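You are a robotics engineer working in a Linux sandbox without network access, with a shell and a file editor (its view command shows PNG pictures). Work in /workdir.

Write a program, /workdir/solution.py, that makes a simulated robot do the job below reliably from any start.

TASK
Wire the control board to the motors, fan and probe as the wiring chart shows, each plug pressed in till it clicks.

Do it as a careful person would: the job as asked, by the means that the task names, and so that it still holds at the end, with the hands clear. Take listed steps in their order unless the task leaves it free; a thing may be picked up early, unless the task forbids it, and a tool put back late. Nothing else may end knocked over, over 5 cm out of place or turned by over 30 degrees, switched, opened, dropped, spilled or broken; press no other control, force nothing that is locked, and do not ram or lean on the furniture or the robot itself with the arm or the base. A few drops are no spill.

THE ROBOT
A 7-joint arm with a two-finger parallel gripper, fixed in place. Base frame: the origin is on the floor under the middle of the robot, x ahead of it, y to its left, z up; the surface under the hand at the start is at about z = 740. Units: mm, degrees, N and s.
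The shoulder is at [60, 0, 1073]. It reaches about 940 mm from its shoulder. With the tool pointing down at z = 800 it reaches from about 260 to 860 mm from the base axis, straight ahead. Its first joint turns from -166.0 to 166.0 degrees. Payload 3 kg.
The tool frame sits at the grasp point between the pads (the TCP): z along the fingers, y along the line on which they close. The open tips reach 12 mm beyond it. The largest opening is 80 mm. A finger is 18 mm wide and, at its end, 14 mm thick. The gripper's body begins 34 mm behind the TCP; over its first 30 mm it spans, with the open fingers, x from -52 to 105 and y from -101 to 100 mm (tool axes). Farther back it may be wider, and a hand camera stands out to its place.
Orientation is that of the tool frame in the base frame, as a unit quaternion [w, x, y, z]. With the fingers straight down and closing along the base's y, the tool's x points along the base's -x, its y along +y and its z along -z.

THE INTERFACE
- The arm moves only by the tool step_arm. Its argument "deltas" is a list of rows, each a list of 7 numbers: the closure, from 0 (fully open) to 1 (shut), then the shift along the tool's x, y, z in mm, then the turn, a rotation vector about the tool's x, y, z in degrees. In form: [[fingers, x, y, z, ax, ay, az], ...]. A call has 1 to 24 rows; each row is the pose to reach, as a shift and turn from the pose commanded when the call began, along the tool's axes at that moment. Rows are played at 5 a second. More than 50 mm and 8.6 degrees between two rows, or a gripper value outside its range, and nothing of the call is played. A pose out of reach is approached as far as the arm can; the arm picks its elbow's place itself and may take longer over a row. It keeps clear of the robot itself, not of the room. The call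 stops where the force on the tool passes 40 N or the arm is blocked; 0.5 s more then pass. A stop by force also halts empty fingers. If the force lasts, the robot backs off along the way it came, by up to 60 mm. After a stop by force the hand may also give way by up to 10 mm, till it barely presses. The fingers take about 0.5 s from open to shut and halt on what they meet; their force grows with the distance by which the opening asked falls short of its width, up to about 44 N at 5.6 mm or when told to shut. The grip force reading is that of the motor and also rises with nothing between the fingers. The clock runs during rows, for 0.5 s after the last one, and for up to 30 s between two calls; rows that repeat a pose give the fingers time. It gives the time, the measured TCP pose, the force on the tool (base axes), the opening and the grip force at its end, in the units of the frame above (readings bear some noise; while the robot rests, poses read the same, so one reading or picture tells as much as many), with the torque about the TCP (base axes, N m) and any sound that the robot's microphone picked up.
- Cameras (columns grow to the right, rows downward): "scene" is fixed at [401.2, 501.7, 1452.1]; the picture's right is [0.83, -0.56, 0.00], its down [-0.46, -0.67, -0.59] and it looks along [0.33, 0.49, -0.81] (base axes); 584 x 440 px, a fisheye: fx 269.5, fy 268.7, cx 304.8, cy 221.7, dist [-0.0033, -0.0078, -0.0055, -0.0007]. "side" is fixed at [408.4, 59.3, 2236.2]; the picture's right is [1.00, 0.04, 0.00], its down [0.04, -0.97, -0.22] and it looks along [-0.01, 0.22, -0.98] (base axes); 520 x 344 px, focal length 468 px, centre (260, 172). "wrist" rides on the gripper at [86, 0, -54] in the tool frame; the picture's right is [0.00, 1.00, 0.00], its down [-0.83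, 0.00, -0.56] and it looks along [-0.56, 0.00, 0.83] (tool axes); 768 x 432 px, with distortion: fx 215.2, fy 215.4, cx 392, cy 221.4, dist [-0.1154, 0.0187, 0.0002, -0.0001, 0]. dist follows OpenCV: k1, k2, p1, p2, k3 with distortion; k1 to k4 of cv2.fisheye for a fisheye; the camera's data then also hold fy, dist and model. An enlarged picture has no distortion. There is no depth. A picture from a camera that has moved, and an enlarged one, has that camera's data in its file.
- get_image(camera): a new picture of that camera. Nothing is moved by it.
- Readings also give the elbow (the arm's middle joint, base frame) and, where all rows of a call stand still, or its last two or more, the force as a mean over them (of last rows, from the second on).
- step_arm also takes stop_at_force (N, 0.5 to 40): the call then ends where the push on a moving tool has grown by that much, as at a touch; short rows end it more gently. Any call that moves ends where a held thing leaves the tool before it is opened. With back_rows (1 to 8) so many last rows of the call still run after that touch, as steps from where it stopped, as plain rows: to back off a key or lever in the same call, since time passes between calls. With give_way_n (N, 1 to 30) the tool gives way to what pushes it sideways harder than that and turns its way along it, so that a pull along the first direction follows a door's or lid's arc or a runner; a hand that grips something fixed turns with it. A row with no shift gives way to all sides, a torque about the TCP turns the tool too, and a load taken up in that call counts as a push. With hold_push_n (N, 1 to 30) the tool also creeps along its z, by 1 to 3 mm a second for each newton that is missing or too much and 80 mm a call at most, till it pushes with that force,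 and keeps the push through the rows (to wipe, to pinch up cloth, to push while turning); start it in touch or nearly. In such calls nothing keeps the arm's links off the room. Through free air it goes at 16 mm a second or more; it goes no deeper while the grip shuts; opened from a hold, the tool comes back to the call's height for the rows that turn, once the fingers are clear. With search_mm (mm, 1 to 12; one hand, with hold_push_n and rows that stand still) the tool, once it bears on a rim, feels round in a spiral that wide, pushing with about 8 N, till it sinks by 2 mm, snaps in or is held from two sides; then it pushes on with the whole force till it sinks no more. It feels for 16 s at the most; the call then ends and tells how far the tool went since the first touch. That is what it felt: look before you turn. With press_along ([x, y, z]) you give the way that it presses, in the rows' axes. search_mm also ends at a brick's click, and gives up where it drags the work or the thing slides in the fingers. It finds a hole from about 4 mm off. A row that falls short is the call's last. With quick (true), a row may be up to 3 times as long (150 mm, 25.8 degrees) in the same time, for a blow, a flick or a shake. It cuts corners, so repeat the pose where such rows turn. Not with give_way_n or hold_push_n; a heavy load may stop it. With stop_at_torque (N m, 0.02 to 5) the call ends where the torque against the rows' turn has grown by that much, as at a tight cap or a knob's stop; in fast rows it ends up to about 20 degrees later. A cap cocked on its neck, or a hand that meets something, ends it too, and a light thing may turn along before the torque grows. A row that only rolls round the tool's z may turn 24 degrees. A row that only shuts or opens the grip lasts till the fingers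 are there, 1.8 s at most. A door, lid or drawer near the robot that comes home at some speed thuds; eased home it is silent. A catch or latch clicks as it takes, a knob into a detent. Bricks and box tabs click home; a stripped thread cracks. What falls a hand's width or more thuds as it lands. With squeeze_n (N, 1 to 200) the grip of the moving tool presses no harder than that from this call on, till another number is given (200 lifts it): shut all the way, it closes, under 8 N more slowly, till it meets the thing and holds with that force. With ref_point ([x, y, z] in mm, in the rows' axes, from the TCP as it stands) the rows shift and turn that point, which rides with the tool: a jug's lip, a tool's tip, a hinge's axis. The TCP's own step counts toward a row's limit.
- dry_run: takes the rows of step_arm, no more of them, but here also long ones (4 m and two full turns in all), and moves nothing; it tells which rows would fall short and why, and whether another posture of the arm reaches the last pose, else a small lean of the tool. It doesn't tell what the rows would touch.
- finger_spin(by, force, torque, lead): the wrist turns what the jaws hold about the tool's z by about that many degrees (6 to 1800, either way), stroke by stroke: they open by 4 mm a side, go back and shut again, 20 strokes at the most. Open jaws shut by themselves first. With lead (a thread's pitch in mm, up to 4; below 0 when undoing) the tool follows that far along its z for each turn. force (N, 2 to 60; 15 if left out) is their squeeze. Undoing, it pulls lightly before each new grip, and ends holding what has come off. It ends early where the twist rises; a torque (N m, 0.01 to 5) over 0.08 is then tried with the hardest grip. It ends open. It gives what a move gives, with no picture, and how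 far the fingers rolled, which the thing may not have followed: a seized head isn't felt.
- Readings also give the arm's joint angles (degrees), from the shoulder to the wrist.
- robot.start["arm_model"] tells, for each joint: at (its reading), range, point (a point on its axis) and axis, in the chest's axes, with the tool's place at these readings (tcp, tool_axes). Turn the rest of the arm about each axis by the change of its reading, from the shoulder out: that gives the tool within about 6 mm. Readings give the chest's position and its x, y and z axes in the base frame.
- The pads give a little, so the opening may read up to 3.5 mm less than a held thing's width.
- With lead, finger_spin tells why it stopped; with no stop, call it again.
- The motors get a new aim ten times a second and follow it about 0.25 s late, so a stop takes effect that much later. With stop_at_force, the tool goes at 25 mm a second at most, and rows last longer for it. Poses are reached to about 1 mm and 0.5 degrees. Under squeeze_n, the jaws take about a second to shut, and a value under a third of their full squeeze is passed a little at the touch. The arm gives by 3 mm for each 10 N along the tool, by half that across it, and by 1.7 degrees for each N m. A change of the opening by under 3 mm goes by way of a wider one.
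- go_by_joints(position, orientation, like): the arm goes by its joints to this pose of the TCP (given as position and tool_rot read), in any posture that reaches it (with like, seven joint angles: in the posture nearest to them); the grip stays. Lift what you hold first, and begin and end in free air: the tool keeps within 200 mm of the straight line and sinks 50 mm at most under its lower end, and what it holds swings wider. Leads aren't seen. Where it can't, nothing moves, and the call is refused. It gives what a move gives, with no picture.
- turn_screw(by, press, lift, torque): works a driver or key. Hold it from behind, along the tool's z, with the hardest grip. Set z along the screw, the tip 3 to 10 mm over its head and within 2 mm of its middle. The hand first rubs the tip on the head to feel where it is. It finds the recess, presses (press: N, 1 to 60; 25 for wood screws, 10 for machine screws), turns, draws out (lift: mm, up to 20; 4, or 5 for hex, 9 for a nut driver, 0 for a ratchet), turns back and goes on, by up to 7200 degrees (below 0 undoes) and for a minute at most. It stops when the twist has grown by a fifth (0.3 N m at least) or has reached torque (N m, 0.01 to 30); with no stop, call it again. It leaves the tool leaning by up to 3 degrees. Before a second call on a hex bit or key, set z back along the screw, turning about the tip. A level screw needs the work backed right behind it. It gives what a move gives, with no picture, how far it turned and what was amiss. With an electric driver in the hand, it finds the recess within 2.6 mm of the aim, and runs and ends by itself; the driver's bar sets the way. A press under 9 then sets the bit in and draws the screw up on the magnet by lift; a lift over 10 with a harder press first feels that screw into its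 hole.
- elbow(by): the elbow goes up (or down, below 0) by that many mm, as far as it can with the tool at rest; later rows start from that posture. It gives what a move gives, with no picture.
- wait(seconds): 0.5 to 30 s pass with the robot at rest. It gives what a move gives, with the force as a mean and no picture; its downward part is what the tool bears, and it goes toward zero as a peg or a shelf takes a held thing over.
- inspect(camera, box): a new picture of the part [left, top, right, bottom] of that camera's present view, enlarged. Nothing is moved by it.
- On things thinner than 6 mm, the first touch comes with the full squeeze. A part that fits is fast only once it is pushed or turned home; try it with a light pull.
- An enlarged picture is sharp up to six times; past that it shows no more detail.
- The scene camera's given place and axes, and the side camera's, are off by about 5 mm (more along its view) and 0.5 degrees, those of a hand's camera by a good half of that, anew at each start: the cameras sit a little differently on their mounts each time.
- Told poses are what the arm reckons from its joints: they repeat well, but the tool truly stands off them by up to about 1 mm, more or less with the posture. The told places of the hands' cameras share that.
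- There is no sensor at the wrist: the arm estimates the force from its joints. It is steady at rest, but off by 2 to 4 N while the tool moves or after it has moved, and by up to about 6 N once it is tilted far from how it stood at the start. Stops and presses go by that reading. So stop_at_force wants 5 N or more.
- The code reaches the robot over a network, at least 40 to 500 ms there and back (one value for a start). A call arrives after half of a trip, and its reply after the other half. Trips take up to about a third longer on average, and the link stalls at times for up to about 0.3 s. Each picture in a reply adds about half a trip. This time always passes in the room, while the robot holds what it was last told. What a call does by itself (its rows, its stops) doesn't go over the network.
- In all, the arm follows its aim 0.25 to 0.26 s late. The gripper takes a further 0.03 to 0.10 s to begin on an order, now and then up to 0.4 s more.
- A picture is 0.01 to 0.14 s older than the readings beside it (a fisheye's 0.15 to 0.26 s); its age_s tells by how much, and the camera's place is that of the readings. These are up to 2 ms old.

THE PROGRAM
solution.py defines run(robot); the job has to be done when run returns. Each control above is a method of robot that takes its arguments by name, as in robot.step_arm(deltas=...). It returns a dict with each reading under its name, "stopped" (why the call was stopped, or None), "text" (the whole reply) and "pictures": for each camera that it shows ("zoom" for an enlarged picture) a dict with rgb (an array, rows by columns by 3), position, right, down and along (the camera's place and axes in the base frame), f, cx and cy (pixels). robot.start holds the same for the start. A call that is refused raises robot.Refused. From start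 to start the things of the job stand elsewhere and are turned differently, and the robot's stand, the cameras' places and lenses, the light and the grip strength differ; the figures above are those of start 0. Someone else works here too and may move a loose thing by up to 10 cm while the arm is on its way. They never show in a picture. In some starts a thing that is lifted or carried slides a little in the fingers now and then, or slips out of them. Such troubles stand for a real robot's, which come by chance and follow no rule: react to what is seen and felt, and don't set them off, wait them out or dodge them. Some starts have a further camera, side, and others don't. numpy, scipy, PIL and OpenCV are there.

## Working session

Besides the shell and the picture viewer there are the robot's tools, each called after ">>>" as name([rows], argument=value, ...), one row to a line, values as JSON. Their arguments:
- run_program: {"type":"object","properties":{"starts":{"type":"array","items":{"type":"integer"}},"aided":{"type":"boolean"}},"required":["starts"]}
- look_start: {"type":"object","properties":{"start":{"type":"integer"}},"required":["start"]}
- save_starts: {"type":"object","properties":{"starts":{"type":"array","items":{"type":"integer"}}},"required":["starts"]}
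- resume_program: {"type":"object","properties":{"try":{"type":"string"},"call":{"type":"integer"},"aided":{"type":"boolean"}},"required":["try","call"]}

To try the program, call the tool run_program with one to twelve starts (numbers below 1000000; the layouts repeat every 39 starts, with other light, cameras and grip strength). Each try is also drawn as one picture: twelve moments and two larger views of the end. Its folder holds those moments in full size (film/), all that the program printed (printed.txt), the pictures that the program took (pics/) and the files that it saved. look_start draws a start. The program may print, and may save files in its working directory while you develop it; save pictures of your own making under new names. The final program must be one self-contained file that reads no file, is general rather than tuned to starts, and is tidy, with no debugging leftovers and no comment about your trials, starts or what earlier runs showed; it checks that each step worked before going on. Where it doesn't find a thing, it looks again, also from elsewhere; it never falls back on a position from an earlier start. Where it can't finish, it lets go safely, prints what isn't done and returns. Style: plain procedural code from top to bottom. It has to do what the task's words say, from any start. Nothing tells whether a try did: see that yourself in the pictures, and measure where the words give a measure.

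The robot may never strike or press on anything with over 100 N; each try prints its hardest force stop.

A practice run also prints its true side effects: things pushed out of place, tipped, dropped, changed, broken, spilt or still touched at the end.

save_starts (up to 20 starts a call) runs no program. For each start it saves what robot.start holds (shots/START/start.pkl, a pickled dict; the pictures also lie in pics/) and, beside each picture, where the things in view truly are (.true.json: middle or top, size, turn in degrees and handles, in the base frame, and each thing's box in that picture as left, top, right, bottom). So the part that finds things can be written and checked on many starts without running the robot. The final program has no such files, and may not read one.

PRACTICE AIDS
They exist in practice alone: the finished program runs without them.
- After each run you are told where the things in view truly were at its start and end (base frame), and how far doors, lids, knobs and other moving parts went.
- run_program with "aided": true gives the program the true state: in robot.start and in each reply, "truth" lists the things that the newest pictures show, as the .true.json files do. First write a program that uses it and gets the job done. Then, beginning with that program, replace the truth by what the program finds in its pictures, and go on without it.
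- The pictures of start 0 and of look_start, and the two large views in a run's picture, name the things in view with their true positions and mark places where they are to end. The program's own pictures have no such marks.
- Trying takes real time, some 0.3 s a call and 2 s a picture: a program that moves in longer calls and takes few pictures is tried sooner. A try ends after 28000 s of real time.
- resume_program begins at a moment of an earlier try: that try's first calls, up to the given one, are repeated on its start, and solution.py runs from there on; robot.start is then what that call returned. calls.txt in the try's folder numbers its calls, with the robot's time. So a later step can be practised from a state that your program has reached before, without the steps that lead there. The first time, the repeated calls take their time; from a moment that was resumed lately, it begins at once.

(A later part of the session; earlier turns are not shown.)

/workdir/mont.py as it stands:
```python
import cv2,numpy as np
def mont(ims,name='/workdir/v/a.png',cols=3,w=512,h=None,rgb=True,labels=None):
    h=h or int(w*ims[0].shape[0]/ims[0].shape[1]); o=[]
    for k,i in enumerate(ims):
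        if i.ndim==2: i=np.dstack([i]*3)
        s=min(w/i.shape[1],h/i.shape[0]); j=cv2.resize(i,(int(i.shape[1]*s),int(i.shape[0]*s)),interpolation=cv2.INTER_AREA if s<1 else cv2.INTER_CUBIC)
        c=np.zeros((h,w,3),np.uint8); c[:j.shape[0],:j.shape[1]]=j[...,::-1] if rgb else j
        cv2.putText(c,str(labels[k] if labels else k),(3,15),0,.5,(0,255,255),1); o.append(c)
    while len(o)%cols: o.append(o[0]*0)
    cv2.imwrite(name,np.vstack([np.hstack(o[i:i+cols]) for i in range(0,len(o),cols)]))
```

```bash
cd /workdir && cat src/a_base.py
```

```text
"""Wire the control board to the motors, the fan and the probe as the wiring chart shows.

The hand camera finds the sockets of the board and of the rail that carries the devices, and reads the chart and the
labels. Each lead is then plugged in at the rail, laid out, picked up by its other plug and plugged in at the board.
A plug counts once it is heard to click, and all sockets are looked at before the job ends.
"""
import cv2
import numpy as np
from scipy import ndimage
from scipy.optimize import least_squares, linear_sum_assignment
from scipy.sparse.csgraph import dijkstra
from scipy.spatial import cKDTree
from scipy.spatial.transform import Rotation

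UP = np.array([0.0, 0.0, 1.0])
TABLE_Z = 740.0

# The parts, in mm. A frame is (origin, axes); for the board and the rail, x runs to the right and y away
# from the robot, and the origin lies amid the row of socket mouths.
BOARD_MOUTH_Z, RAIL_MOUTH_Z = 28.0, 36.0
BOARD_SOCKETS = {"X": (-45, 0), "Y": (-15, 0), "Z": (15, 0), "FEED": (45, 0), "FAN": (-58, -40), "PROBE": (58, -40)}
PLUG_WIDTH = {"X": 15, "Y": 15, "Z": 15, "FEED": 15, "FAN": 11, "PROBE": 13}
NAMES = list(BOARD_SOCKETS)
ENDS = [(name, part) for name in NAMES for part in ("rail", "board")]
PLUG_THICKNESS = 10
LEAD_HUES = np.array([3, 20, 46, 134, 220, 272])
ROUNDING = 0.8
PAD_GIVE = 0.9
RAIL_SOCKETS = ((-180, 11), (-108, 15), (-36, 15), (36, 15), (108, 15), (180, 13))
LEANS = {"rail": (25, 15, 35, 45), "board": (45, 48, 51), "table": (15, 0, 30)}
HAND_BOXES = (((-20, -101, -50), (20, 101, -34)), ((-32, -103, -105), (32, 103, -45)), ((-52, -15, -90), (-20, 15, -46)),
              ((70, -15, -85), (106, 15, -49)), ((30, -15, -105), (106, 15, -65)), ((-55, -55, -260), (55, 55, -105)))
CHART_VIEWS = ((0, 25, 420), (70, 34, 400), (-70, 34, 400), (0, 18, 470))
PRESSES = ({"hold_push_n": 18, "search_mm": 4}, {"hold_push_n": 20}, {"hold_push_n": 24, "search_mm": 7})
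ATTEMPTS_PER_LEAD = 14

state = {}


class Trouble(Exception):
    """A step did not work out."""


# ---------------------------------------------------------------- geometry

def unit(v):
    v = np.asarray(v, float)
    return v / np.maximum(np.linalg.norm(v, axis=-1, keepdims=True), 1e-9)


def length(v):
    return np.linalg.norm(v, axis=-1)


def turned(rotvec):
    return Rotation.from_rotvec(rotvec, degrees=True).as_matrix()


def turn_of(axes):
    return Rotation.from_matrix(axes).as_rotvec(degrees=True)


def bearing(v):
    return float(np.degrees(np.arctan2(v[1], v[0])))


def toward(angle):
    return np.array([np.cos(np.radians(angle)), np.sin(np.radians(angle)), 0.0])


def wrapped(angle):
    return (angle + 180) % 360 - 180


def out_of(frame, points):
    return frame[0] + np.asarray(points, float) @ frame[1].T


def into(frame, points):
    return (np.asarray(points, float) - frame[0]) @ frame[1]


def chained(outer, inner):
    return out_of(outer, inner[0]), outer[1] @ inner[1]


def inverse(frame):
    return -frame[0] @ frame[1], frame[1].T


def shifted(frame, by):
    return frame[0] + by, frame[1]


def at_level(frame, z):
    return np.r_[frame[0][:2], z], frame[1]


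def between(a, b, share):
    return a[0] + (b[0] - a[0]) * share, a[1] @ turned(turn_of(a[1].T @ b[1]) * share)


def apart(a, b, shifts, turn):
    """Whether two frames differ by more than the shifts along the first one's axes, or by more than the turn."""
    return length(into(a, b[0]) / shifts) > 1 or length(turn_of(a[1].T @ b[1])) > turn


def tool_axes(heading, pitch):
    """The hand camera looks toward the heading; a positive pitch swings the fingers that way too."""
    return turned(UP * heading) @ turned([0, 180 - pitch, 0])


def grid(*ranges):
    return np.stack(np.meshgrid(*ranges, indexing="ij"), -1).astype(float)


# ---------------------------------------------------------------- cameras

def camera_of(picture, mount_error=None):
    """The camera's frame; the hand camera's is reckoned from the tool, with its calibration."""
    axes = np.array([picture["right"], picture["down"], picture["along"]]).T
    if "tool" not in picture:
        return np.array(picture["position"], float), axes
    error = state["mount_error"] if mount_error is None else mount_error
    return chained((picture["tool"][0], axes), (state["mount"][0] @ state["mount"][1] + error[:3], turned(error[3:6])))


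def project(picture, points, camera=None):
    """Pixels of points in the base frame; what lies behind the lens falls far outside the picture."""
    seen = into(camera or camera_of(picture), points)
    flat = seen[..., :2] / np.maximum(seen[..., 2:], 1e-3)
    r = length(flat)[..., None] + 1e-9
    k = picture.get("dist")
    if picture.get("model") == "fisheye":
        t = np.arctan(r)
        flat = flat * t * (1 + k[0] * t ** 2 + k[1] * t ** 4 + k[2] * t ** 6 + k[3] * t ** 8) / r
    elif k is not None:
        r = np.minimum(r, 5)
        flat = flat * (1 + k[0] * r ** 2 + k[1] * r ** 4 + k[4] * r ** 6)
    pixels = flat * [picture["f"], picture.get("fy", picture["f"])] + [picture["cx"], picture["cy"]]
    return np.where(seen[..., 2:] > 1, np.clip(pixels, -9999, 9999), -9999)


def ray_through(picture, pixel):
    """The direction in which a pixel of an enlarged picture lies."""
    return unit(camera_of(picture)[1] @ np.r_[(pixel - [picture["cx"], picture["cy"]]) / picture["f"], 1])


def in_view(picture, pixels, rim=1):
    rows, columns = picture["rgb"].shape[:2]
    return ((pixels >= rim) & (pixels <= np.array([columns, rows]) - 1 - rim)).all(-1)


def sample(image, pixels):
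    return ndimage.map_coordinates(np.asarray(image, np.float32), [pixels[..., 1], pixels[..., 0]], order=1)


def unwarp(picture, points):
    pixels = project(picture, points).astype(np.float32)
    return cv2.remap(picture["rgb"], pixels[..., 0], pixels[..., 1], cv2.INTER_LINEAR)


def blurred(image, sigma):
    return cv2.GaussianBlur(np.asarray(image, np.float32), (0, 0), sigma)


def photo(robot, points=None):
    """A picture from the hand: the whole view, or enlarged around the points."""
    if points is None:
        return dict(robot.get_image(camera="wrist")["pictures"]["wrist"], tool=tool_pose())
    lens = state["lens"]
    size = np.array(lens["rgb"].shape[1::-1])
    pixels = np.clip(project(lens, np.reshape(points, (-1, 3)), chained(tool_pose(), state["mount"])), 0, size)
    half = size / 2 * np.clip((np.ptp(pixels, axis=0) / size).max(), 1 / 6, 1)
    middle = np.clip((pixels.min(0) + pixels.max(0)) / 2, half, size - half)
    box = [int(v) for v in np.r_[middle - half, middle + half]]
    return dict(robot.inspect(camera="wrist", box=box)["pictures"]["zoom"], tool=tool_pose())


def around(point, reach):
    return point + np.vstack([np.eye(3), -np.eye(3)]) * reach


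def view_pose(target, heading, pitch, distance):
    """The tool pose that has the target well in view, beside the fingers."""
    axes = tool_axes(heading, pitch)
    return target - axes @ (state["mount"][0] + unit([-0.45, 0, 0.89]) * distance), axes


# ---------------------------------------------------------------- the arm

def arm_poses(angles):
    """For rows of joint angles: the tool's places and axes, and the joints' places and axes."""
    model = state["arm"]
    axes = np.tile(np.eye(3), (len(angles), 1, 1))
    offset = np.tile(state["chest"], (len(angles), 1))
    places, ways = [], []
    for turn, point, way in zip(np.radians(angles - model["at"]).T, np.array(model["point"]), unit(model["axis"])):
        places.append(axes @ point + offset)
        ways.append(axes @ way)
        cross, turn = np.cross(np.eye(3), way), turn[:, None, None]
        axes = axes @ (np.eye(3) + np.sin(turn) * cross + (1 - np.cos(turn)) * (cross @ cross))
        offset = places[-1] - axes @ point
    return axes @ model["tcp"] + offset, axes @ np.transpose(model["tool_axes"]), np.stack(places, 1), np.stack(ways, 1)


def jacobians(tcp, places, ways):
    return np.concatenate([np.cross(ways, tcp[:, None] - places) / 300, ways], 2).transpose(0, 2, 1)


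def locking(angles, tcp, places, ways):
    """A cost for postures that leave the tool a way in which it can hardly move; the force reading fails there."""
    jacobian = jacobians(tcp, places, ways)
    freedom = np.trace(np.linalg.inv(jacobian @ jacobian.transpose(0, 2, 1) + 1e-6 * np.eye(6)), axis1=1, axis2=2) ** -0.5
    return (0.055 / freedom) ** 2 + (angles[:, 3] > 70) * (0.11 / freedom) ** 4


def joint_room(angles):
    limits = np.array(state["arm"]["range"])
    return np.minimum(angles - limits[:, 0], limits[:, 1] - angles).min(-1)


def solve_arm(pose, angles, slack):
    """Joint angles that reach the pose, sought from each row: within the limits, the elbow up and off the mast."""
    for _ in range(20):
        tcp, axes, places, ways = arm_poses(angles)
        miss = np.c_[(pose[0] - tcp) / 300, np.radians(turn_of(pose[1] @ axes.transpose(0, 2, 1)))]
        if np.abs(miss).max() < 3e-4:
            break
        jacobian = jacobians(tcp, places, ways)
        square = jacobian @ jacobian.transpose(0, 2, 1) + 1e-3 * np.eye(6)
        step = np.degrees(jacobian.transpose(0, 2, 1) @ np.linalg.solve(square, miss[..., None]))[..., 0]
        angles = angles + step * np.minimum(1, 25 / np.abs(step).max(1, keepdims=True).clip(1e-9))
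    middle = np.mean(state["arm"]["range"], 1)
    angles = wrapped(angles - middle) + middle
    x, y, z = places[:, 3].T + 3 * slack
    upright = (z > TABLE_Z + 280) & (x > np.where(y > 0, -70, -150)) & (np.abs(angles[:, 2]) < 95 + slack)
    unfolded = (angles[:, 3] > 30) & (angles[:, 3] < 165 + slack)
    return angles[(np.abs(miss).max(1) < 2e-3) & (joint_room(angles) > 3 - slack) & upright & unfolded]


def postures(pose):
    """An even spread of the postures that reach the pose, and how awkward each is."""
    azimuth, chance = bearing(pose[0] - state["chest"]), np.random.default_rng(0)
    angles = solve_arm(pose, chance.uniform([azimuth - 90, -10, -70, 50, -160, -20, -200],
                                            [azimuth + 90, 80, 70, 150, 160, 100, 110], (100, 7)), 20)
    if len(angles):
        angles = solve_arm(pose, chance.choice(angles, 300) + chance.normal(0, 20, (300, 7)), 0)
    if not len(angles):
        return angles, np.zeros(0)
    tcp, _, places, ways = arm_poses(angles)
    behind = np.maximum(0, np.where(places[:, 3, 1] > 0, 100, 20) - places[:, 3, 0])
    cost = (12 / joint_room(angles)) ** 2 + locking(angles, tcp, places, ways) + (angles[:, 2] / 80) ** 2 + (behind / 90) ** 2
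    kept = []
    for k in np.argsort(cost):
        if length(angles[kept] - angles[k]).min(initial=99) > 13:
            kept.append(k)
    return angles[kept], cost[kept]


def strain(pose):
    """How awkward the best posture for the pose is; 99 where there is none."""
    return postures(pose)[1].min(initial=99)


def move_costs(a, b, first, second, usual):
    """For each pair of postures at two poses: a cost for the joints' travel, and for straying near the table."""
    change = second - first[:, None]
    usual += 0.15 * length(b[0] - a[0]) + 0.4 * length(turn_of(a[1].T @ b[1]))
    cost = 0.5 + (length(change) / usual) ** 2
    for share in (0.2, 0.5, 0.8):
        place, axes = between(a, b, share)
        angles = (first[:, None] + change * share).reshape(-1, 7)
        tcp, tool, places, ways = arm_poses(angles)
        cost += locking(angles, tcp, places, ways).reshape(cost.shape) / 3
        stray = length((tcp - place) * [1, 1, 2]) + 60 * length(tool[:, 2] - axes[2])
        cost += (stray.reshape(cost.shape) / (20 + 0.5 * max(0, place[2] - TABLE_Z - 80))) ** 4
    return cost


def plan_moves(poses, later=()):
    """The smoothest run of postures from here through the poses and the later ones; clear of the table, the arm
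    may change its posture on the spot. Returns the (pose, posture) steps, without the later ones."""
    stops = [tool_pose(), tool_pose(), *poses, *later]
    layers = [(joint_angles()[None], 0)] + [postures(pose) for pose in stops[1:]]
    layer_of = np.concatenate([np.full(len(layer[0]), k) for k, layer in enumerate(layers)])
    links = [(0, 2)] + [(k - 1, k) for k in range(1, len(stops))]
    links += [(k, k) for k in range(1, len(stops)) if stops[k][0][2] > TABLE_Z + 65]
    graph = np.zeros((len(layer_of), len(layer_of)))
    for a, b in links:
        costs = move_costs(stops[a], stops[b], layers[a][0], layers[b][0], 150 if a < b == 2 else 60)
        graph[np.ix_(layer_of == a, layer_of == b)] = costs + layers[b][1]
    total, previous = dijkstra(graph, indices=0, return_predecessors=True)
    total[layer_of < len(stops) - 1] = np.inf
    angles, node, steps = np.vstack([layer[0] for layer in layers]), total.argmin(), []
    while node > 0:
        if layer_of[node] < len(poses) + 2:
            steps.insert(0, (stops[layer_of[node]], angles[node]))
        node = previous[node]
    DBG("plan", total.min(), len(poses), len(steps))
    return steps


def note(reply):
    state["reply"] = reply
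    state["heard"] += str(reply.get("heard", ""))
    DBGREPLY(reply)
    if state["held"] and abs(held_width() - state["held"]["width"]) > 1.5:
        state["held"] = None
        raise Trouble("the lead slipped from the fingers")
    return reply


def tool_pose():
    reply = state["reply"]
    return np.array(reply["position"], float), Rotation.from_quat(np.roll(reply["tool_rot"], -1)).as_matrix()


def joint_angles():
    return np.array(state["reply"]["joint angles"], float)


def swing_to(robot, pose, posture, splits=3):
    """One move by the joints. Where the arm finds no way, it is made in halves, and a short one in a straight line."""
    orientation = np.roll(Rotation.from_matrix(pose[1]).as_quat(), 1)
    try:
        note(robot.go_by_joints(position=pose[0].tolist(), orientation=orientation.tolist(), like=posture.tolist()))
    except robot.Refused:
        DBG("REFUSED", np.round(posture))
        if splits and np.abs(posture - joint_angles()).max() > 35:
            halfway = (posture + joint_angles()) / 2
            tcp, axes, _, _ = arm_poses(halfway[None])
            swing_to(robot, (tcp[0], axes[0]), halfway, splits - 1)
            swing_to(robot, pose, posture, splits - 1)
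        else:
            glide(robot, [pose])
    if apart(pose, tool_pose(), 15, 15):
        raise Trouble("the arm was stopped on its way")


def follow(robot, poses, later=()):
    """Go through the poses by the joints, in postures that suit the later ones too."""
    steps = plan_moves(poses, later)
    if not steps:
        raise Trouble("a place is out of reach")
    for pose, posture in steps:
        swing_to(robot, pose, posture)


def glide(robot, poses, step=35.0, **options):
    """Move in straight lines through the poses. False where the arm was stopped on the way."""
    here, path = tool_pose(), []
    for a, b in zip([here] + poses, poses):
        count = int(max(length(b[0] - a[0]) / step, length(turn_of(a[1].T @ b[1])) / 7)) + 1
        path += [between(a, b, (k + 1) / count) for k in range(count)]
    for first in range(0, len(path), 24):
        part = path[first:first + 24]
        rows = [[state["closure"], *into(here, place).tolist(), *turn_of(here[1].T @ axes).tolist()] for place, axes in part]
        if note(robot.step_arm(deltas=rows, **options))["stopped"]:
            return False
        here = part[-1]
    return True


def glide_freely(robot, poses, step):
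    if not glide(robot, poses, step):
        raise Trouble("the hand was stopped on its way")


def set_fingers(robot, opening, squeeze=200):
    state["closure"] = 1 - opening / 80
    note(robot.step_arm(deltas=[[state["closure"], 0, 0, 0, 0, 0, 0]] * 2, squeeze_n=squeeze))


def held_width():
    return state["reply"]["gripper_width"] + PAD_GIVE


def go_look(robot, target, heading, pitch, distance):
    """Bring the camera to bear on the target, from a flatter angle where the arm is too short."""
    outward = bearing(target - state["chest"])
    for way, lean in ((heading, 0), (heading, 12), (outward, 12), (outward, 25), (outward, 40)):
        pose = view_pose(target, way, pitch + lean, distance)
        if strain(pose) < 10:
            return follow(robot, [pose])
    raise Trouble("no view of the place")
```

```bash
cd /workdir && cat src/b_survey.py src/c_leads.py
```

```text
# ---------------------------------------------------------------- the board and the rail

def mouths_of(part):
    """(frame, plug width) of each socket: x along the mouth, z out of it."""
    if part == "board":
        return [((np.array([x, y, 0.0]), np.eye(3)), PLUG_WIDTH[name]) for name, (x, y) in BOARD_SOCKETS.items()]
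    return [((np.array([x, 0.0, 0.0]), turned([90, 0, 0])), width) for x, width in RAIL_SOCKETS]


def board_guesses(picture):
    """Green patches of about the board's size, as (misfit, frame)."""
    cells = grid(np.arange(-300, 950, 2.5), np.arange(-950, 950, 2.5), [TABLE_Z + 18])[:, :, 0]
    red, green, blue = unwarp(picture, cells).astype(np.float32).transpose(2, 0, 1) + 1
    mask = (green > 1.35 * red) & (green > 1.1 * blue) & (blue > 0.9 * red) & (green > 25)
    mask = cv2.morphologyEx(mask.astype(np.uint8), cv2.MORPH_CLOSE, np.ones((5, 5)))
    guesses = []
    for outline in cv2.findContours(mask, cv2.RETR_EXTERNAL, cv2.CHAIN_APPROX_SIMPLE)[0]:
        corners = cells[outline[:, 0, 1], outline[:, 0, 0], :2].astype(np.float32)
        (x, y), (long, short), angle = cv2.minAreaRect(corners)
        if long < short:
            long, short, angle = short, long, angle + 90
        if toward(angle + 90)[:2] @ [x, y] < 0:
            angle += 180
        misfit = abs(long - 150) + abs(short - 95)
        if misfit < 70:
            middle = np.array([x, y, TABLE_Z + BOARD_MOUTH_Z])
            guesses.append((misfit, (middle + toward(angle + 90) * 27, turned(UP * angle))))
    return guesses


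def match_sockets(pictures, part, guess, reach, swivel):
    """Search around the guess for the part's pattern of dark mouths in pale rims: (score, frame)."""
    cells = grid(np.arange(-reach[0] - 185, reach[0] + 186), np.arange(-reach[1] - 70, reach[1] + 71), [0])[:, :, 0]
    facing = mouths_of(part)[0][0][1]
    scores = {width: 0 for width in (11, 13, 15)}
    for picture in pictures:
        red, camera = blurred(picture["rgb"][..., 0], 1.0), camera_of(picture)

        def shade(x, y):
            return sample(red, project(picture, out_of(guess, cells + facing @ [x, y, 0]), camera))

        long_sides = np.min([shade(x, y) for x in (-3, 3) for y in (-6, 6)], 0)
        for width in scores:
            rim = np.min([long_sides, shade(-width / 2 - 0.4, 0), shade(width / 2 + 0.4, 0)], 0)
            hole = np.max([shade(x * (width / 2 - 3), y) for x in (-1, 1) for y in (-1.5, 1.5)], 0)
            scores[width] += np.clip((rim - hole) / (rim + hole + 20), 0, 0.4) / len(pictures)
    best = 0.0, guess
    shifts = grid(np.arange(-reach[0], reach[0] + 1), np.arange(-reach[1], reach[1] + 1), [0]).reshape(-1, 3)
    for angle in np.arange(-swivel, swivel + 0.1, 0.4):
        axes = turned(UP * angle)
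        total = sum(sample(scores[width], (shifts + axes @ mouth[0] - cells[0, 0])[:, 1::-1])
                    for mouth, width in mouths_of(part)) / 6
        if total.max() > best[0]:
            best = float(total.max()), chained(guess, (shifts[total.argmax()], axes))
    return best


def mouth_edges(picture, part, frame, reach):
    """Where the mouths' edges show: model points, their pixels, and weights across the edge (mm per pixel).
    A bright rim makes a mouth look smaller, so a first pass takes its size."""
    light = blurred(picture["rgb"][..., 0], 0.8) ** 2
    camera = camera_of(picture)
    outward = np.repeat([[1, 0, 0], [-1, 0, 0], [0, 1, 0], [0, -1, 0]], 6, 0)
    along = outward[:, [1, 0, 2]]
    found = [np.zeros((0, 7))]
    for mouth, width in mouths_of(part):
        half = np.array([width / 2 - 1.4, 3.6, 0])
        for steps in np.outer([reach + 0.8, reach], np.linspace(-1, 1, 41)):
            points = out_of(mouth, (outward + along * np.tile(np.linspace(-0.75, 0.75, 6), 4)[:, None]) * half)
            pixels = project(picture, out_of(frame, points[:, None] + (outward @ mouth[1].T)[:, None] * steps[:, None]), camera)
            profile = sample(light, pixels)
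            peak = np.gradient(ndimage.gaussian_filter1d(profile, 2, axis=1), axis=1).argmax(1)
            half[:2] += np.clip(np.median(steps[peak].reshape(2, 2, 6).mean(1), 1), -1, 0.6)
        clear = (profile[:, -1] > 1.6 * profile[:, 0] + 100) & (peak > 1) & (peak < 39)
        tangent = project(picture, out_of(frame, points + along @ mouth[1].T * 0.1), camera) - pixels[:, 20]
        across = unit(tangent[:, ::-1] * [1, -1]) * length(out_of(frame, mouth[0]) - camera[0]) / picture["f"]
        if clear.sum() >= 14 and in_view(picture, pixels).all():
            found.append(np.c_[points, pixels[np.arange(24), peak], across][clear])
    return np.vstack(found)


def edge_misfit(picture, camera, frame, edges):
    return ((project(picture, out_of(frame, edges[:, :3]), camera) - edges[:, 3:5]) * edges[:, 5:]).sum(1)


def nudged(frame, move):
    return chained(frame, (move[:3], turned(UP * move[3])))


def view_of(picture, part):
    """A view is (part, picture, edges of the mouths); the edges are sought ever more closely."""
    frame = match_sockets([picture], part, state[part], (24, 24), 2)[1]
    for reach in (3.0, 2.0, 1.0, 0.5):
        edges = mouth_edges(picture, part, frame, reach)
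        fit = least_squares(lambda x: np.r_[edge_misfit(picture, camera_of(picture), nudged(frame, x), edges), x * 0.02],
                            np.zeros(4), loss="soft_l1", f_scale=0.15)
        frame = nudged(frame, fit.x)
    return part, picture, edges


def adjust(views):
    """Fit the parts' frames and the camera's seat on the hand to the views. False where too few are clear."""
    parts = sorted({view[0] for view in views})
    views = [view for view in views if len(view[2]) >= 40]
    if any(sum(view[0] == part for view in views) < 2 for part in parts):
        return False

    def frames(x):
        return {part: nudged(state[part], move) for part, move in zip(parts, x[6:].reshape(-1, 4))}

    def misfit(x):
        return np.concatenate([edge_misfit(picture, camera_of(picture, x), frames(x)[part], edges)
                               for part, picture, edges in views] + [x[:3] * 0.02, x[3:6] * 0.3, x[6:] * 0.005])

    fit = least_squares(misfit, np.r_[state["mount_error"], np.zeros(4 * len(parts))], loss="soft_l1", f_scale=0.3)
    state.update(frames(fit.x), mount_error=fit.x[:6])
    DBG("adjust", [len(v[2]) for v in views], np.round(np.median(np.abs(fit.fun)), 3), np.round(fit.x[:6], 2))
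    return True


def ahead():
    """The bearing from the board to the rail."""
    return bearing(state["board"][1][:, 1])


def confirm_board(robot, guess):
    """Look closely for the board near the guess; that also tells roughly how far the camera sits off along its view."""
    go_look(robot, out_of(guess, [0, -20, 0]), bearing(guess[1][:, 1]), -8, 230)
    picture, matches = photo(robot, out_of(guess, grid([-110, 110], [-85, 45], [0]))), []
    for depth in range(-16, 17, 4):
        state["mount_error"][2] = depth
        matches.append((*match_sockets([picture], "board", guess, (40, 40), 16), depth))
    score, state["board"], state["mount_error"][2] = max(matches, key=lambda match: match[0])
    DBG("board", round(score, 2), np.round(state["board"][0], 1), np.round(guess[0], 1), state["mount_error"][2])
    if score < 0.18:
        raise Trouble("a green patch is not the board")
    state["views"] = [view_of(picture, "board")]


def find_board(robot):
    pictures = list(robot.start["pictures"].values())
    azimuth = bearing(robot.start["position"])
    for sweep in (0, -40, 40, -80, 80, 0):
        guesses = sorted((guess for picture in pictures for guess in board_guesses(picture)), key=lambda g: g[0])
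        if any(attempt(confirm_board, robot, guess) for _, guess in guesses[:3]):
            return
        attempt(go_look, robot, toward(azimuth + sweep) * 520 + UP * TABLE_Z, azimuth + sweep, -15, 380)
        pictures = [photo(robot), robot.get_image(camera="scene")["pictures"]["scene"]]
    raise Trouble("the control board was not found")


def survey(robot):
    """Find the board and the rail, and calibrate the hand camera on their sockets."""
    find_board(robot)
    views = state["views"]
    for looks in (((-70, -40), (0, 15), (90, -40), (160, -15)), ((-30, 12), (30, -25), (95, 10))):
        for swivel, pitch in looks:
            go_look(robot, out_of(state["board"], [0, -20, 0]), ahead() + swivel, pitch, 190)
            views.append(view_of(photo(robot, out_of(state["board"], grid([-78, 78], [-58, 18], [0]))), "board"))
        if adjust(views):
            break
    else:
        raise Trouble("the board's sockets were not made out")
    guess = shifted(state["board"], toward(ahead()) * 125 + UP * (RAIL_MOUTH_Z - BOARD_MOUTH_Z))
    for pitch, distance in ((20, 220), (12, 190), (27, 250)):
        pictures = []
        for side in (100, -100):
            go_look(robot, out_of(guess, [side, 0, 0]), ahead(), pitch, distance)
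            pictures.append(photo(robot, out_of(guess, grid([side - 160, side + 160], [-40, 40], [0]))))
        score, state["rail"] = match_sockets(pictures, "rail", guess, (120, 60), 12)
        DBG("rail", round(score, 2))
        if score > 0.06 and adjust(views + [view_of(picture, "rail") for picture in pictures]):
            break
    else:
        raise Trouble("the rail's sockets were not made out")
    state["table"] = (state["board"][0][2] - BOARD_MOUTH_Z + state["rail"][0][2] - RAIL_MOUTH_Z) / 2
    DBG("frames", np.round(state["board"][0], 2), round(ahead(), 2), np.round(into(state["board"], state["rail"][0]), 2), round(bearing(state["rail"][1][:, 1]) - ahead(), 2))


def begin(robot):
    start = robot.start
    state.clear()
    state.update(reply=start, arm=start["arm_model"], chest=np.array(start["chest position"], float),
                 mount_error=np.zeros(6), midline=0.0, closure=0.0, heard="", held=None, finished=False,
                 plugged=set(), suspicion={}, misses={name: [] for name in NAMES},
                 sideways=dict.fromkeys(NAMES, 0), attempts=dict.fromkeys(NAMES, 0))
    state["lens"] = start["pictures"].get("wrist") or robot.get_image(camera="wrist")["pictures"]["wrist"]
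    state["mount"] = chained(inverse(tool_pose()), camera_of(state["lens"]))


# ---------------------------------------------------------------- seeing the leads
# A plug's frame sits amid its body: x toward the nose, y across its width, z out of its broad face.

def disc(size):
    return cv2.getStructuringElement(cv2.MORPH_ELLIPSE, (size, size))


def depth_in(mask):
    return cv2.distanceTransform(mask.astype(np.uint8), cv2.DIST_L2, cv2.DIST_MASK_PRECISE)


def white_of(rgb):
    """The colour cast of a picture that is mostly grey."""
    grey = np.median(rgb[::4, ::4], (0, 1))
    return grey / grey.mean()


def tints(rgb, blur=5):
    """For each pixel, the number of the lead whose colour it has, or -1. Outlines lie where the colour has halved."""
    hue, saturation, value = cv2.cvtColor(blurred(rgb / state["white"], 0.8), cv2.COLOR_RGB2HSV).transpose(2, 0, 1)
    overexposed_orange = (cv2.dilate(rgb[..., 0].copy(), disc(5)) > 250) & (hue > 25) & (hue < 57 - 27 * saturation)
    hue = np.where(overexposed_orange, 25, hue)
    off, colourful = np.abs(wrapped(hue[..., None] - state["hues"])), saturation * value
    glossy = (colourful > 22) & (np.abs(hue - 40) > 30)
    mask = ((saturation > 0.23) | glossy) & (colourful > 6) & (off.min(-1) < 22)
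    mask &= (depth_in(mask) > blur // 2) & (colourful > 20) | (colourful > 0.5 * cv2.dilate(colourful, disc(blur)))
    return np.where(mask, off.argmin(-1), -1)


def at_height(lens, points, z):
    """Where the rays from the lens through the points reach that height."""
    return lens + (points - lens) * ((z - lens[2]) / (points[..., 2] - lens[2]))[..., None]


def overview(robot, variant):
    """A map of the leads around the board: coloured points 1 mm apart, their lead and how far within it they lie."""
    board = state["board"]
    level = state["table"] + 5 - board[0][2]
    x, pitch = ((0, -24), (140, 4), (-140, 4))[variant]
    go_look(robot, out_of(board, [x, 20, level]), ahead(), pitch, 420)
    pictures = [photo(robot, out_of(board, grid([-20 * side, 540 * side], [-190, 190], [level]))) for side in (-1, 1)]
    cells = out_of(board, grid(np.arange(-575, 576), np.arange(-186, 230), [level])[:, :, 0])
    second = in_view(pictures[1], project(pictures[1], cells), 3)
    colours = np.where(second[..., None], unwarp(pictures[1], cells), unwarp(pictures[0], cells))
    state["white"] = white_of(colours[200:-200, 50:280])
    lens, tint = camera_of(pictures[0])[0], tints(colours)
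    x, y, _ = into(board, at_height(lens, cells, state["table"] + 18)).transpose(2, 0, 1)
    on_board = (np.abs(x) < 82) & (y > -84) & (y < 26)
    tint[on_board & (tint == np.median(tint[on_board]))] = -1
    depth = sum(depth_in(tint == number) for number in range(len(NAMES)))
    tint[cv2.dilate((depth > 12).astype(np.uint8), disc(29)) > 0] = -1
    thick = cv2.dilate((depth > 4).astype(np.uint8), disc(11)) > 0
    tops = cells + UP * np.where(thick, 5, -1)[..., None]
    DBGMAP(colours, pictures)
    maps = {"points": cells, "tops": tops, "tint": tint, "depth": depth, "thick": thick}
    return {"lens": lens, **{key: values[tint >= 0] for key, values in maps.items()}}


def rough_plugs(table, name):
    """Frames of the thick ends of a lead in the map, off the board and the rail."""
    mine = table["tint"] == NAMES.index(name)
    points, depth = table["points"][mine], table["depth"][mine]
    x, y, _ = into(state["board"], points).T
    left = np.where((np.abs(x) < 92) & (y > -94) & (y < 36) | (np.abs(x) < 245) & (y > 108), 0, depth)
    plugs = []
    while len(plugs) < 4 and left.max(initial=0) > 4:
        middle = points[(length(points - points[left.argmax()]) < 16) & (depth > 3.2)].mean(0)
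        distance = length(points - middle)
        cable = points[(distance > 17) & (distance < 38)]
        if len(cable) > 15 and length(middle - cable.mean(0)) > 12:
            plugs.append((middle, turned(UP * bearing(middle - cable.mean(0)))))
        left[distance < 25] = 0
    return plugs


def lead_points(tables, name):
    """Points along a lead in space, from maps seen from different places, and which of them lie on a plug."""
    top, *others = tables
    heights = np.arange(2, 130, 1.5)
    mine = (top["tint"] == NAMES.index(name)) & (top["depth"] > 1.3)
    spots = at_height(top["lens"], top["points"][mine][:, None], state["table"] + heights)
    miss = np.tile(heights * 0.003, (len(spots), 1))
    for table in others:
        seen = cKDTree(table["points"][(table["tint"] == NAMES.index(name)) & (table["depth"] > 1.3)])
        miss += np.minimum(seen.query(at_height(table["lens"], spots, state["table"] + 5))[0], 4)
    miss = ndimage.gaussian_filter1d(miss, 1.5, axis=1)
    found = miss.min(1) < 3
    return spots[np.arange(len(spots)), miss.argmin(1)][found], top["thick"][mine][found]


def plug_sight(picture, name, near):
    """The plug nearest to a point in a picture: a map of the distance from its outline (mm) and the ray to it."""
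    camera = camera_of(picture)
    scale = length(near - camera[0]) / picture["f"]
    mask = (tints(picture["rgb"], 7) == NAMES.index(name)).astype(np.uint8)
    cores = depth_in(cv2.morphologyEx(mask, cv2.MORPH_CLOSE, disc(5))) * scale > 3.4
    count, labels, _, middles = cv2.connectedComponentsWithStats(cores.astype(np.uint8))
    if count < 2:
        raise Trouble("no plug shows where it was expected")
    nearest = 1 + length(middles[1:] - project(picture, near)).argmin()
    colourful = np.ptp(blurred(picture["rgb"] / state["white"], 0.8), axis=2)
    mask &= colourful > 0.22 * np.median(colourful[labels == nearest])
    mask = cv2.medianBlur(cv2.morphologyEx(mask, cv2.MORPH_CLOSE, disc(5)), 5) > 0
    outline = blurred(np.where(mask, 0.5 - depth_in(mask), depth_in(~mask) - 0.5), 1.5) * scale
    return {"picture": picture, "camera": camera, "ray": ray_through(picture, middles[nearest]), "outline": outline}


def plug_edges(width):
    """Points on the body's edges and around the nose's root, the two faces that meet at each, and their rounding."""
    x, y, z = np.eye(3)
    body, root = np.array([10, width / 2, 5]) - ROUNDING, np.array([10, width / 2 - 1.5, 3.5])
    edges = []
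    for a, share in grid([-1, 1], np.linspace(-0.85, 0.85, 6)).reshape(-1, 2):
        edges += [((along * share + first * a + second * b) * body, (first * a, second * b), ROUNDING)
                  for along, first, second in ((x, y, z), (y, z, x), (z, x, y)) for b in (-1, 1)]
        edges += [((x + along * share + side * a) * root, (side * a, -x), 0.15) for along, side in ((y, z), (z, y))]
    return [np.array(column) for column in zip(*edges)]


def hidden_by(low, high, points, rays):
    """Which rays, from the points toward the lens, pass through the box."""
    ends = (np.array([low, high])[:, None, None] - points) / (rays + 1e-9)
    return ends.max(0).min(-1) > np.maximum(ends.min(0).max(-1), 0)


def fit_plug(sights, width, frames, stiffness=1e-3):
    """Fit each frame to the plug's outlines, held back by a stiffness per shift and turn: the best (misfit, frame)."""
    points, faces, rounding = plug_edges(width)
    places, axes = np.array([frame[0] for frame in frames]), np.array([frame[1] for frame in frames])
    moved = np.zeros((len(frames), 6))

    def gaps(points):
        world = places[:, None] + points @ axes.transpose(0, 2, 1)
        pixels = [project(sight["picture"], world, sight["camera"]) for sight in sights]
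        return np.hstack([np.where(in_view(sight["picture"], seen), sample(sight["outline"], seen) + rounding, 1.0)
                          for sight, seen in zip(sights, pixels)])

    def on_outline(sight):
        rays = np.einsum("nij,ni->nj", axes, sight["camera"][0] - places)[:, None] - points
        first, second = np.einsum("pfj,npj->fnp", faces, rays) > 0
        hidden = hidden_by([10, 1.5 - width / 2, -3.5], [17, width / 2 - 1.5, 3.5], points, rays)
        hidden |= hidden_by([-16, -3, -3], [-10, 3, 3], points, rays)
        return np.where(rounding == ROUNDING, (first != second) & ~hidden, first & ~second)

    for tolerance in np.geomspace(3, 0.3, 16):
        gap, used = gaps(points), np.hstack([on_outline(sight) for sight in sights])
        varied = [points + way * 0.1 for way in np.eye(3)] + [points @ turned(way * 0.1).T for way in np.eye(3)]
        slope = np.stack([(gaps(other) - gap) / 0.1 for other in varied], 1)
        weighted = slope * (used / (1 + (gap / tolerance) ** 2) ** 2)[:, None]
        system = weighted @ slope.transpose(0, 2, 1) + np.diag(stiffness + np.repeat([0.02, 0.002], 3))
        step = -np.linalg.solve(system, weighted @ gap[..., None] + (moved * stiffness)[..., None])[..., 0]
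        step /= np.maximum(1, np.abs(step / np.repeat([3, 12], 3)).max(1, keepdims=True))
        moved += step
        places, axes = places + np.einsum("nij,nj->ni", axes, step[:, :3]), axes @ turned(step[:, 3:])
    misfit = (np.minimum(np.abs(gaps(points)), 1) * used).sum(1) / used.sum(1)
    ends = grid([13.5, -13], [-1.5, 0, 1.5], [0]).reshape(-1, 3) @ axes.transpose(0, 2, 1) + places[:, None]
    paleness = sum(sample(sight["picture"]["rgb"].min(2), project(sight["picture"], ends)) for sight in sights)
    misfit += paleness[:, :3].sum(1) < paleness[:, 3:].sum(1)
    best = misfit.argmin()
    return float(misfit[best]), (places[best], axes[best])


def plug_pose(sights, width):
    """The plug's frame from one or more sights: (misfit, frame). It lies flat unless the outlines say otherwise."""
    lens, ray = sights[-1]["camera"][0], sights[-1]["ray"]
    middle = lens + ray * (state["table"] + 5 - lens[2]) / ray[2]
    if len(sights) > 1:
        across = [np.eye(3) - np.outer(sight["ray"], sight["ray"]) for sight in sights]
        middle = np.linalg.solve(sum(across), sum(a @ sight["camera"][0] for a, sight in zip(across, sights)))
    level = np.array([0, 0, 0 if len(sights) > 1 else 1e4, 1e4, 1e4, 0])
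    misfit, frame = fit_plug(sights, width, [(middle, turned(UP * yaw)) for yaw in range(0, 360, 20)], level)
    if len(sights) > 1:
        turns = grid(range(0, 360, 36), [-35, 0, 35], [-45, 0, 45, 90]).reshape(-1, 3)
        guesses = [(middle, axes) for axes in Rotation.from_euler("ZYX", turns, degrees=True).as_matrix()]
        free = fit_plug(sights, width, [frame] + guesses * (misfit > 0.15), 1e-4)
        DBG("fit", misfit, free[0], free[1][0], np.degrees(np.arcsin(free[1][1][2, :2])))
        if free[0] < 0.8 * misfit - 0.03:
            misfit, frame = free
    return misfit, (frame[0], frame[1] * ([1, 1, 1] if frame[1][2, 2] > 0 else [1, -1, -1]))
```

```bash
cd /workdir && cat t42.py; python t42.py 046; cat ed.py; cat ev.sh; cat lg.sh; cat dev.py
```

```text
import glob,sys,cv2,numpy as np
from mont import *
ims=[];lab=[]
for r in sorted(glob.glob('runs/'+sys.argv[1]+'*')):
    fs=sorted(glob.glob(r+'/pics/*_zoom.png'),key=lambda f:int(f.split('/')[-1].split('_')[0]))
    for f in (fs[-4],fs[-1]): ims.append(cv2.imread(f)); lab.append(r[-3:])
mont(ims,cols=4,w=440,rgb=False,labels=lab)
def sub(f,a,b):
    f='/workdir/src/'+{'a':'a_base','b':'b_survey','c':'c_leads','d':'d_work'}.get(f,f)+'.py'
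    s=open(f).read(); assert s.count(a)==1,(a,s.count(a)); open(f,'w').write(s.replace(a,b))

def span(f,a,b,new):
    f='/workdir/src/'+{'a':'a_base','b':'b_survey','c':'c_leads','d':'d_work'}.get(f,f)+'.py'
    s=open(f).read(); i=s.index(a); j=s.index(b,i+1); open(f,'w').write(s[:i]+new+s[j:])
# ev.sh run [n]
grep -E "FLATTEN|LAYDOWN|PICK|PRESS|TROUBLE|REFUSED|SLID|SHIFT|CHECK|pop|thud|left the" runs/$1/dbg.txt | grep -v "loose set() standing set()" | grep -vE "PRESS.*snap$" | sed 's/array//g; s/  */ /g; s/\[ /[/g; s/ \]/]/g; s/\.[0-9]*//g; s/[(),]//g' | cut -c1-${3:-100} | head -${2:-40}
# lg.sh run from to
awk -v a=$2 -v b=$3 '{n=substr($1,2)+0; if(n>=a&&n<=b)print}' runs/$1/dbg.txt | grep -v " park " | sed 's/array//g; s/  */ /g; s/\[ /[/g; s/ \]/]/g' | cut -c1-${4:-130}
import glob,pickle,json,time,sys
from mont import *
for f in sorted(glob.glob('/workdir/src/[a-z]_*.py')): exec(compile(open(f).read(),f,'exec'))
np.set_printoptions(precision=2,suppress=True,linewidth=190)
LOG=[]
def DBG(*a): LOG.append(a)
def draw_plug(p,fr,w,im=None,col=(255,0,255)):
    im=p['rgb'].copy() if im is None else im
    for b in ((-10,10,-w/2,w/2,-5,5),(10,17,-w/2+1.5,w/2-1.5,-3.5,3.5)):
        px=(project(p,out_of(fr,grid(b[:2],b[2:4],b[4:]).reshape(8,3)))*16).astype(int)
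        for i in range(8):
            for j in (1,2,4):
                if not i&j: cv2.line(im,tuple(px[i]),tuple(px[i|j]),col,1,cv2.LINE_AA,4)
    return im
def truths(s):
    T=[]
    for f in glob.glob(f'/workdir/shots/{s%39}/pics/*.true.json'):
        t=json.load(open(f)); T+=t['things'] if isinstance(t,dict) else t
    return T
def kept(run,pat='k*'):
    o=[]
    for f in sorted(glob.glob(f'/workdir/runs/{run}/{pat}.pkl')):
        tag,p,more=pickle.load(open(f,'rb')); p['rgb']=cv2.imdecode(p['rgb'],1); p['file']=f.split('/')[-1][:-4]; o.append((p,*more))
    return o
def load_state(run,k=0):
    state.update(pickle.load(open(sorted(glob.glob(f'/workdir/runs/{run}/state*.pkl'))[k],'rb')))
def zooms(run):
    "call number -> picture, from the run's own pics"
    calls=[int(l.split()[0]) for l in open(f'/workdir/runs/{run}/calls.txt') if l.split()[-1] in ('inspect',)]
    fs=sorted(glob.glob(f'/workdir/runs/{run}/pics/*_zoom.png'),key=lambda f:int(f.split('/')[-1].split('_')[0]))
    return dict(zip(calls[-len(fs):],fs))
def loadpic(f): return dict(json.load(open(f[:-3]+'json')),rgb=cv2.imread(f)[...,::-1].copy(),on_hand=True)
PAL=np.array([[255,255,0],[0,255,0],[0,90,255],[200,0,255],[255,0,0],[255,140,0],[0,0,0]],np.uint8)
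def topv(im): return np.ascontiguousarray(im.swapaxes(0,1)[::-1])
RP={"FAN": -180, "Y": -108, "X": -36, "FEED": 36, "Z": 108, "PROBE": 180}
def layout(k):
    load_state('009_start2',1); B=pickle.load(open('/workdir/boards.pkl','rb'))[k]
    st=pickle.load(open(f'/workdir/shots/{k}/start.pkl','rb'))
    state.update(board=(B[0],B[1]),chest=B[2],arm=st['arm_model'],reply=st,table=740.)
    state.update({'plugged':set(),'held width':None}); state['rail']=(out_of(state['board'],[0,120,8]),B[1])
def put(pose,q=None):
    if q is None: q=postures(pose)[0][0]
    state['reply']=dict(state['reply'],position=pose[0],tool_rot=np.roll(Rotation.from_matrix(pose[1]).as_quat(),1)); state['reply']['joint angles']=q
def stray_of(steps):
    a,qa=tool_pose(),joint_angles(); o=[]
    for b,qb in steps:
        S=np.linspace(0,1,11); tcp=arm_poses(qa+S[:,None]*(qb-qa))[0]; d=tcp-(a[0]+S[:,None]*(b[0]-a[0])); o.append((length(d).max(),d[:,2].min(),np.abs(qb-qa).max())); a,qa=b,qb
    return np.array(o)
def survey_pics(run,n=7):
    load_state(run,0)
    fs=sorted(glob.glob(f'/workdir/runs/{run}/pics/*_zoom.png'),key=lambda f:int(f.split('/')[-1].split('_')[0]))[:n]
    P=[]
    for f in fs:
        p=loadpic(f); p['tool']=chained(camera_of(p),inverse(state['mount'])); P.append(p)
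    return P
def state_at(run,call):
    fs=sorted(glob.glob(f'/workdir/runs/{run}/state*.pkl')); f=[f for f in fs if int(f[-7:-4])<=call][-1]; state.update(pickle.load(open(f,'rb')))
def table_at(run,call):
    global go_look,photo,DBGMAP
    P=pickle.load(open(f'/workdir/runs/{run}/o{call:03d}.pkl','rb')); P=[dict(p,rgb=cv2.imdecode(p['rgb'],1)) for p in P]
    keep=go_look,photo; go_look=lambda *a:None; photo=lambda *a:P.pop(0); DBGMAP=lambda *a:None
    t=overview(None,0); go_look,photo=keep; return t
def rebuild(run):
    "state after survey and chart, from the pictures of a run of the tidy build; returns call -> picture loader"
    global go_look,photo
    class R:
        start=pickle.load(open(f'/workdir/shots/{run.split("start")[1]}/start.pkl','rb')); Refused=KeyError
    begin(R); Z=zooms(run); fs=list(Z.values())
    def pic(f):
        p=loadpic(f); p['tool']=chained(camera_of(p),inverse(state['mount'])); return p
    keep=go_look,photo; go_look=lambda *a:None; photo=lambda *a:pic(fs.pop(0))
    survey(R); read_wiring(R,*CHART_VIEWS[0]); go_look,photo=keep
    return {c:(lambda f=f:pic(f)) for c,f in Z.items()}
def DBGKEEP(*a): pass
def pics_of(run):
    import os
    if not os.path.exists(f'/workdir/runs/{run}/state000.pkl'):
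        rebuild(run); pickle.dump(dict(state),open(f'/workdir/runs/{run}/state000.pkl','wb'))
    load_state(run,0)
    def pic(f):
        p=loadpic(f); p['tool']=chained(camera_of(p),inverse(state['mount'])); return p
    return {c:(lambda f=f:pic(f)) for c,f in zooms(run).items()}
```

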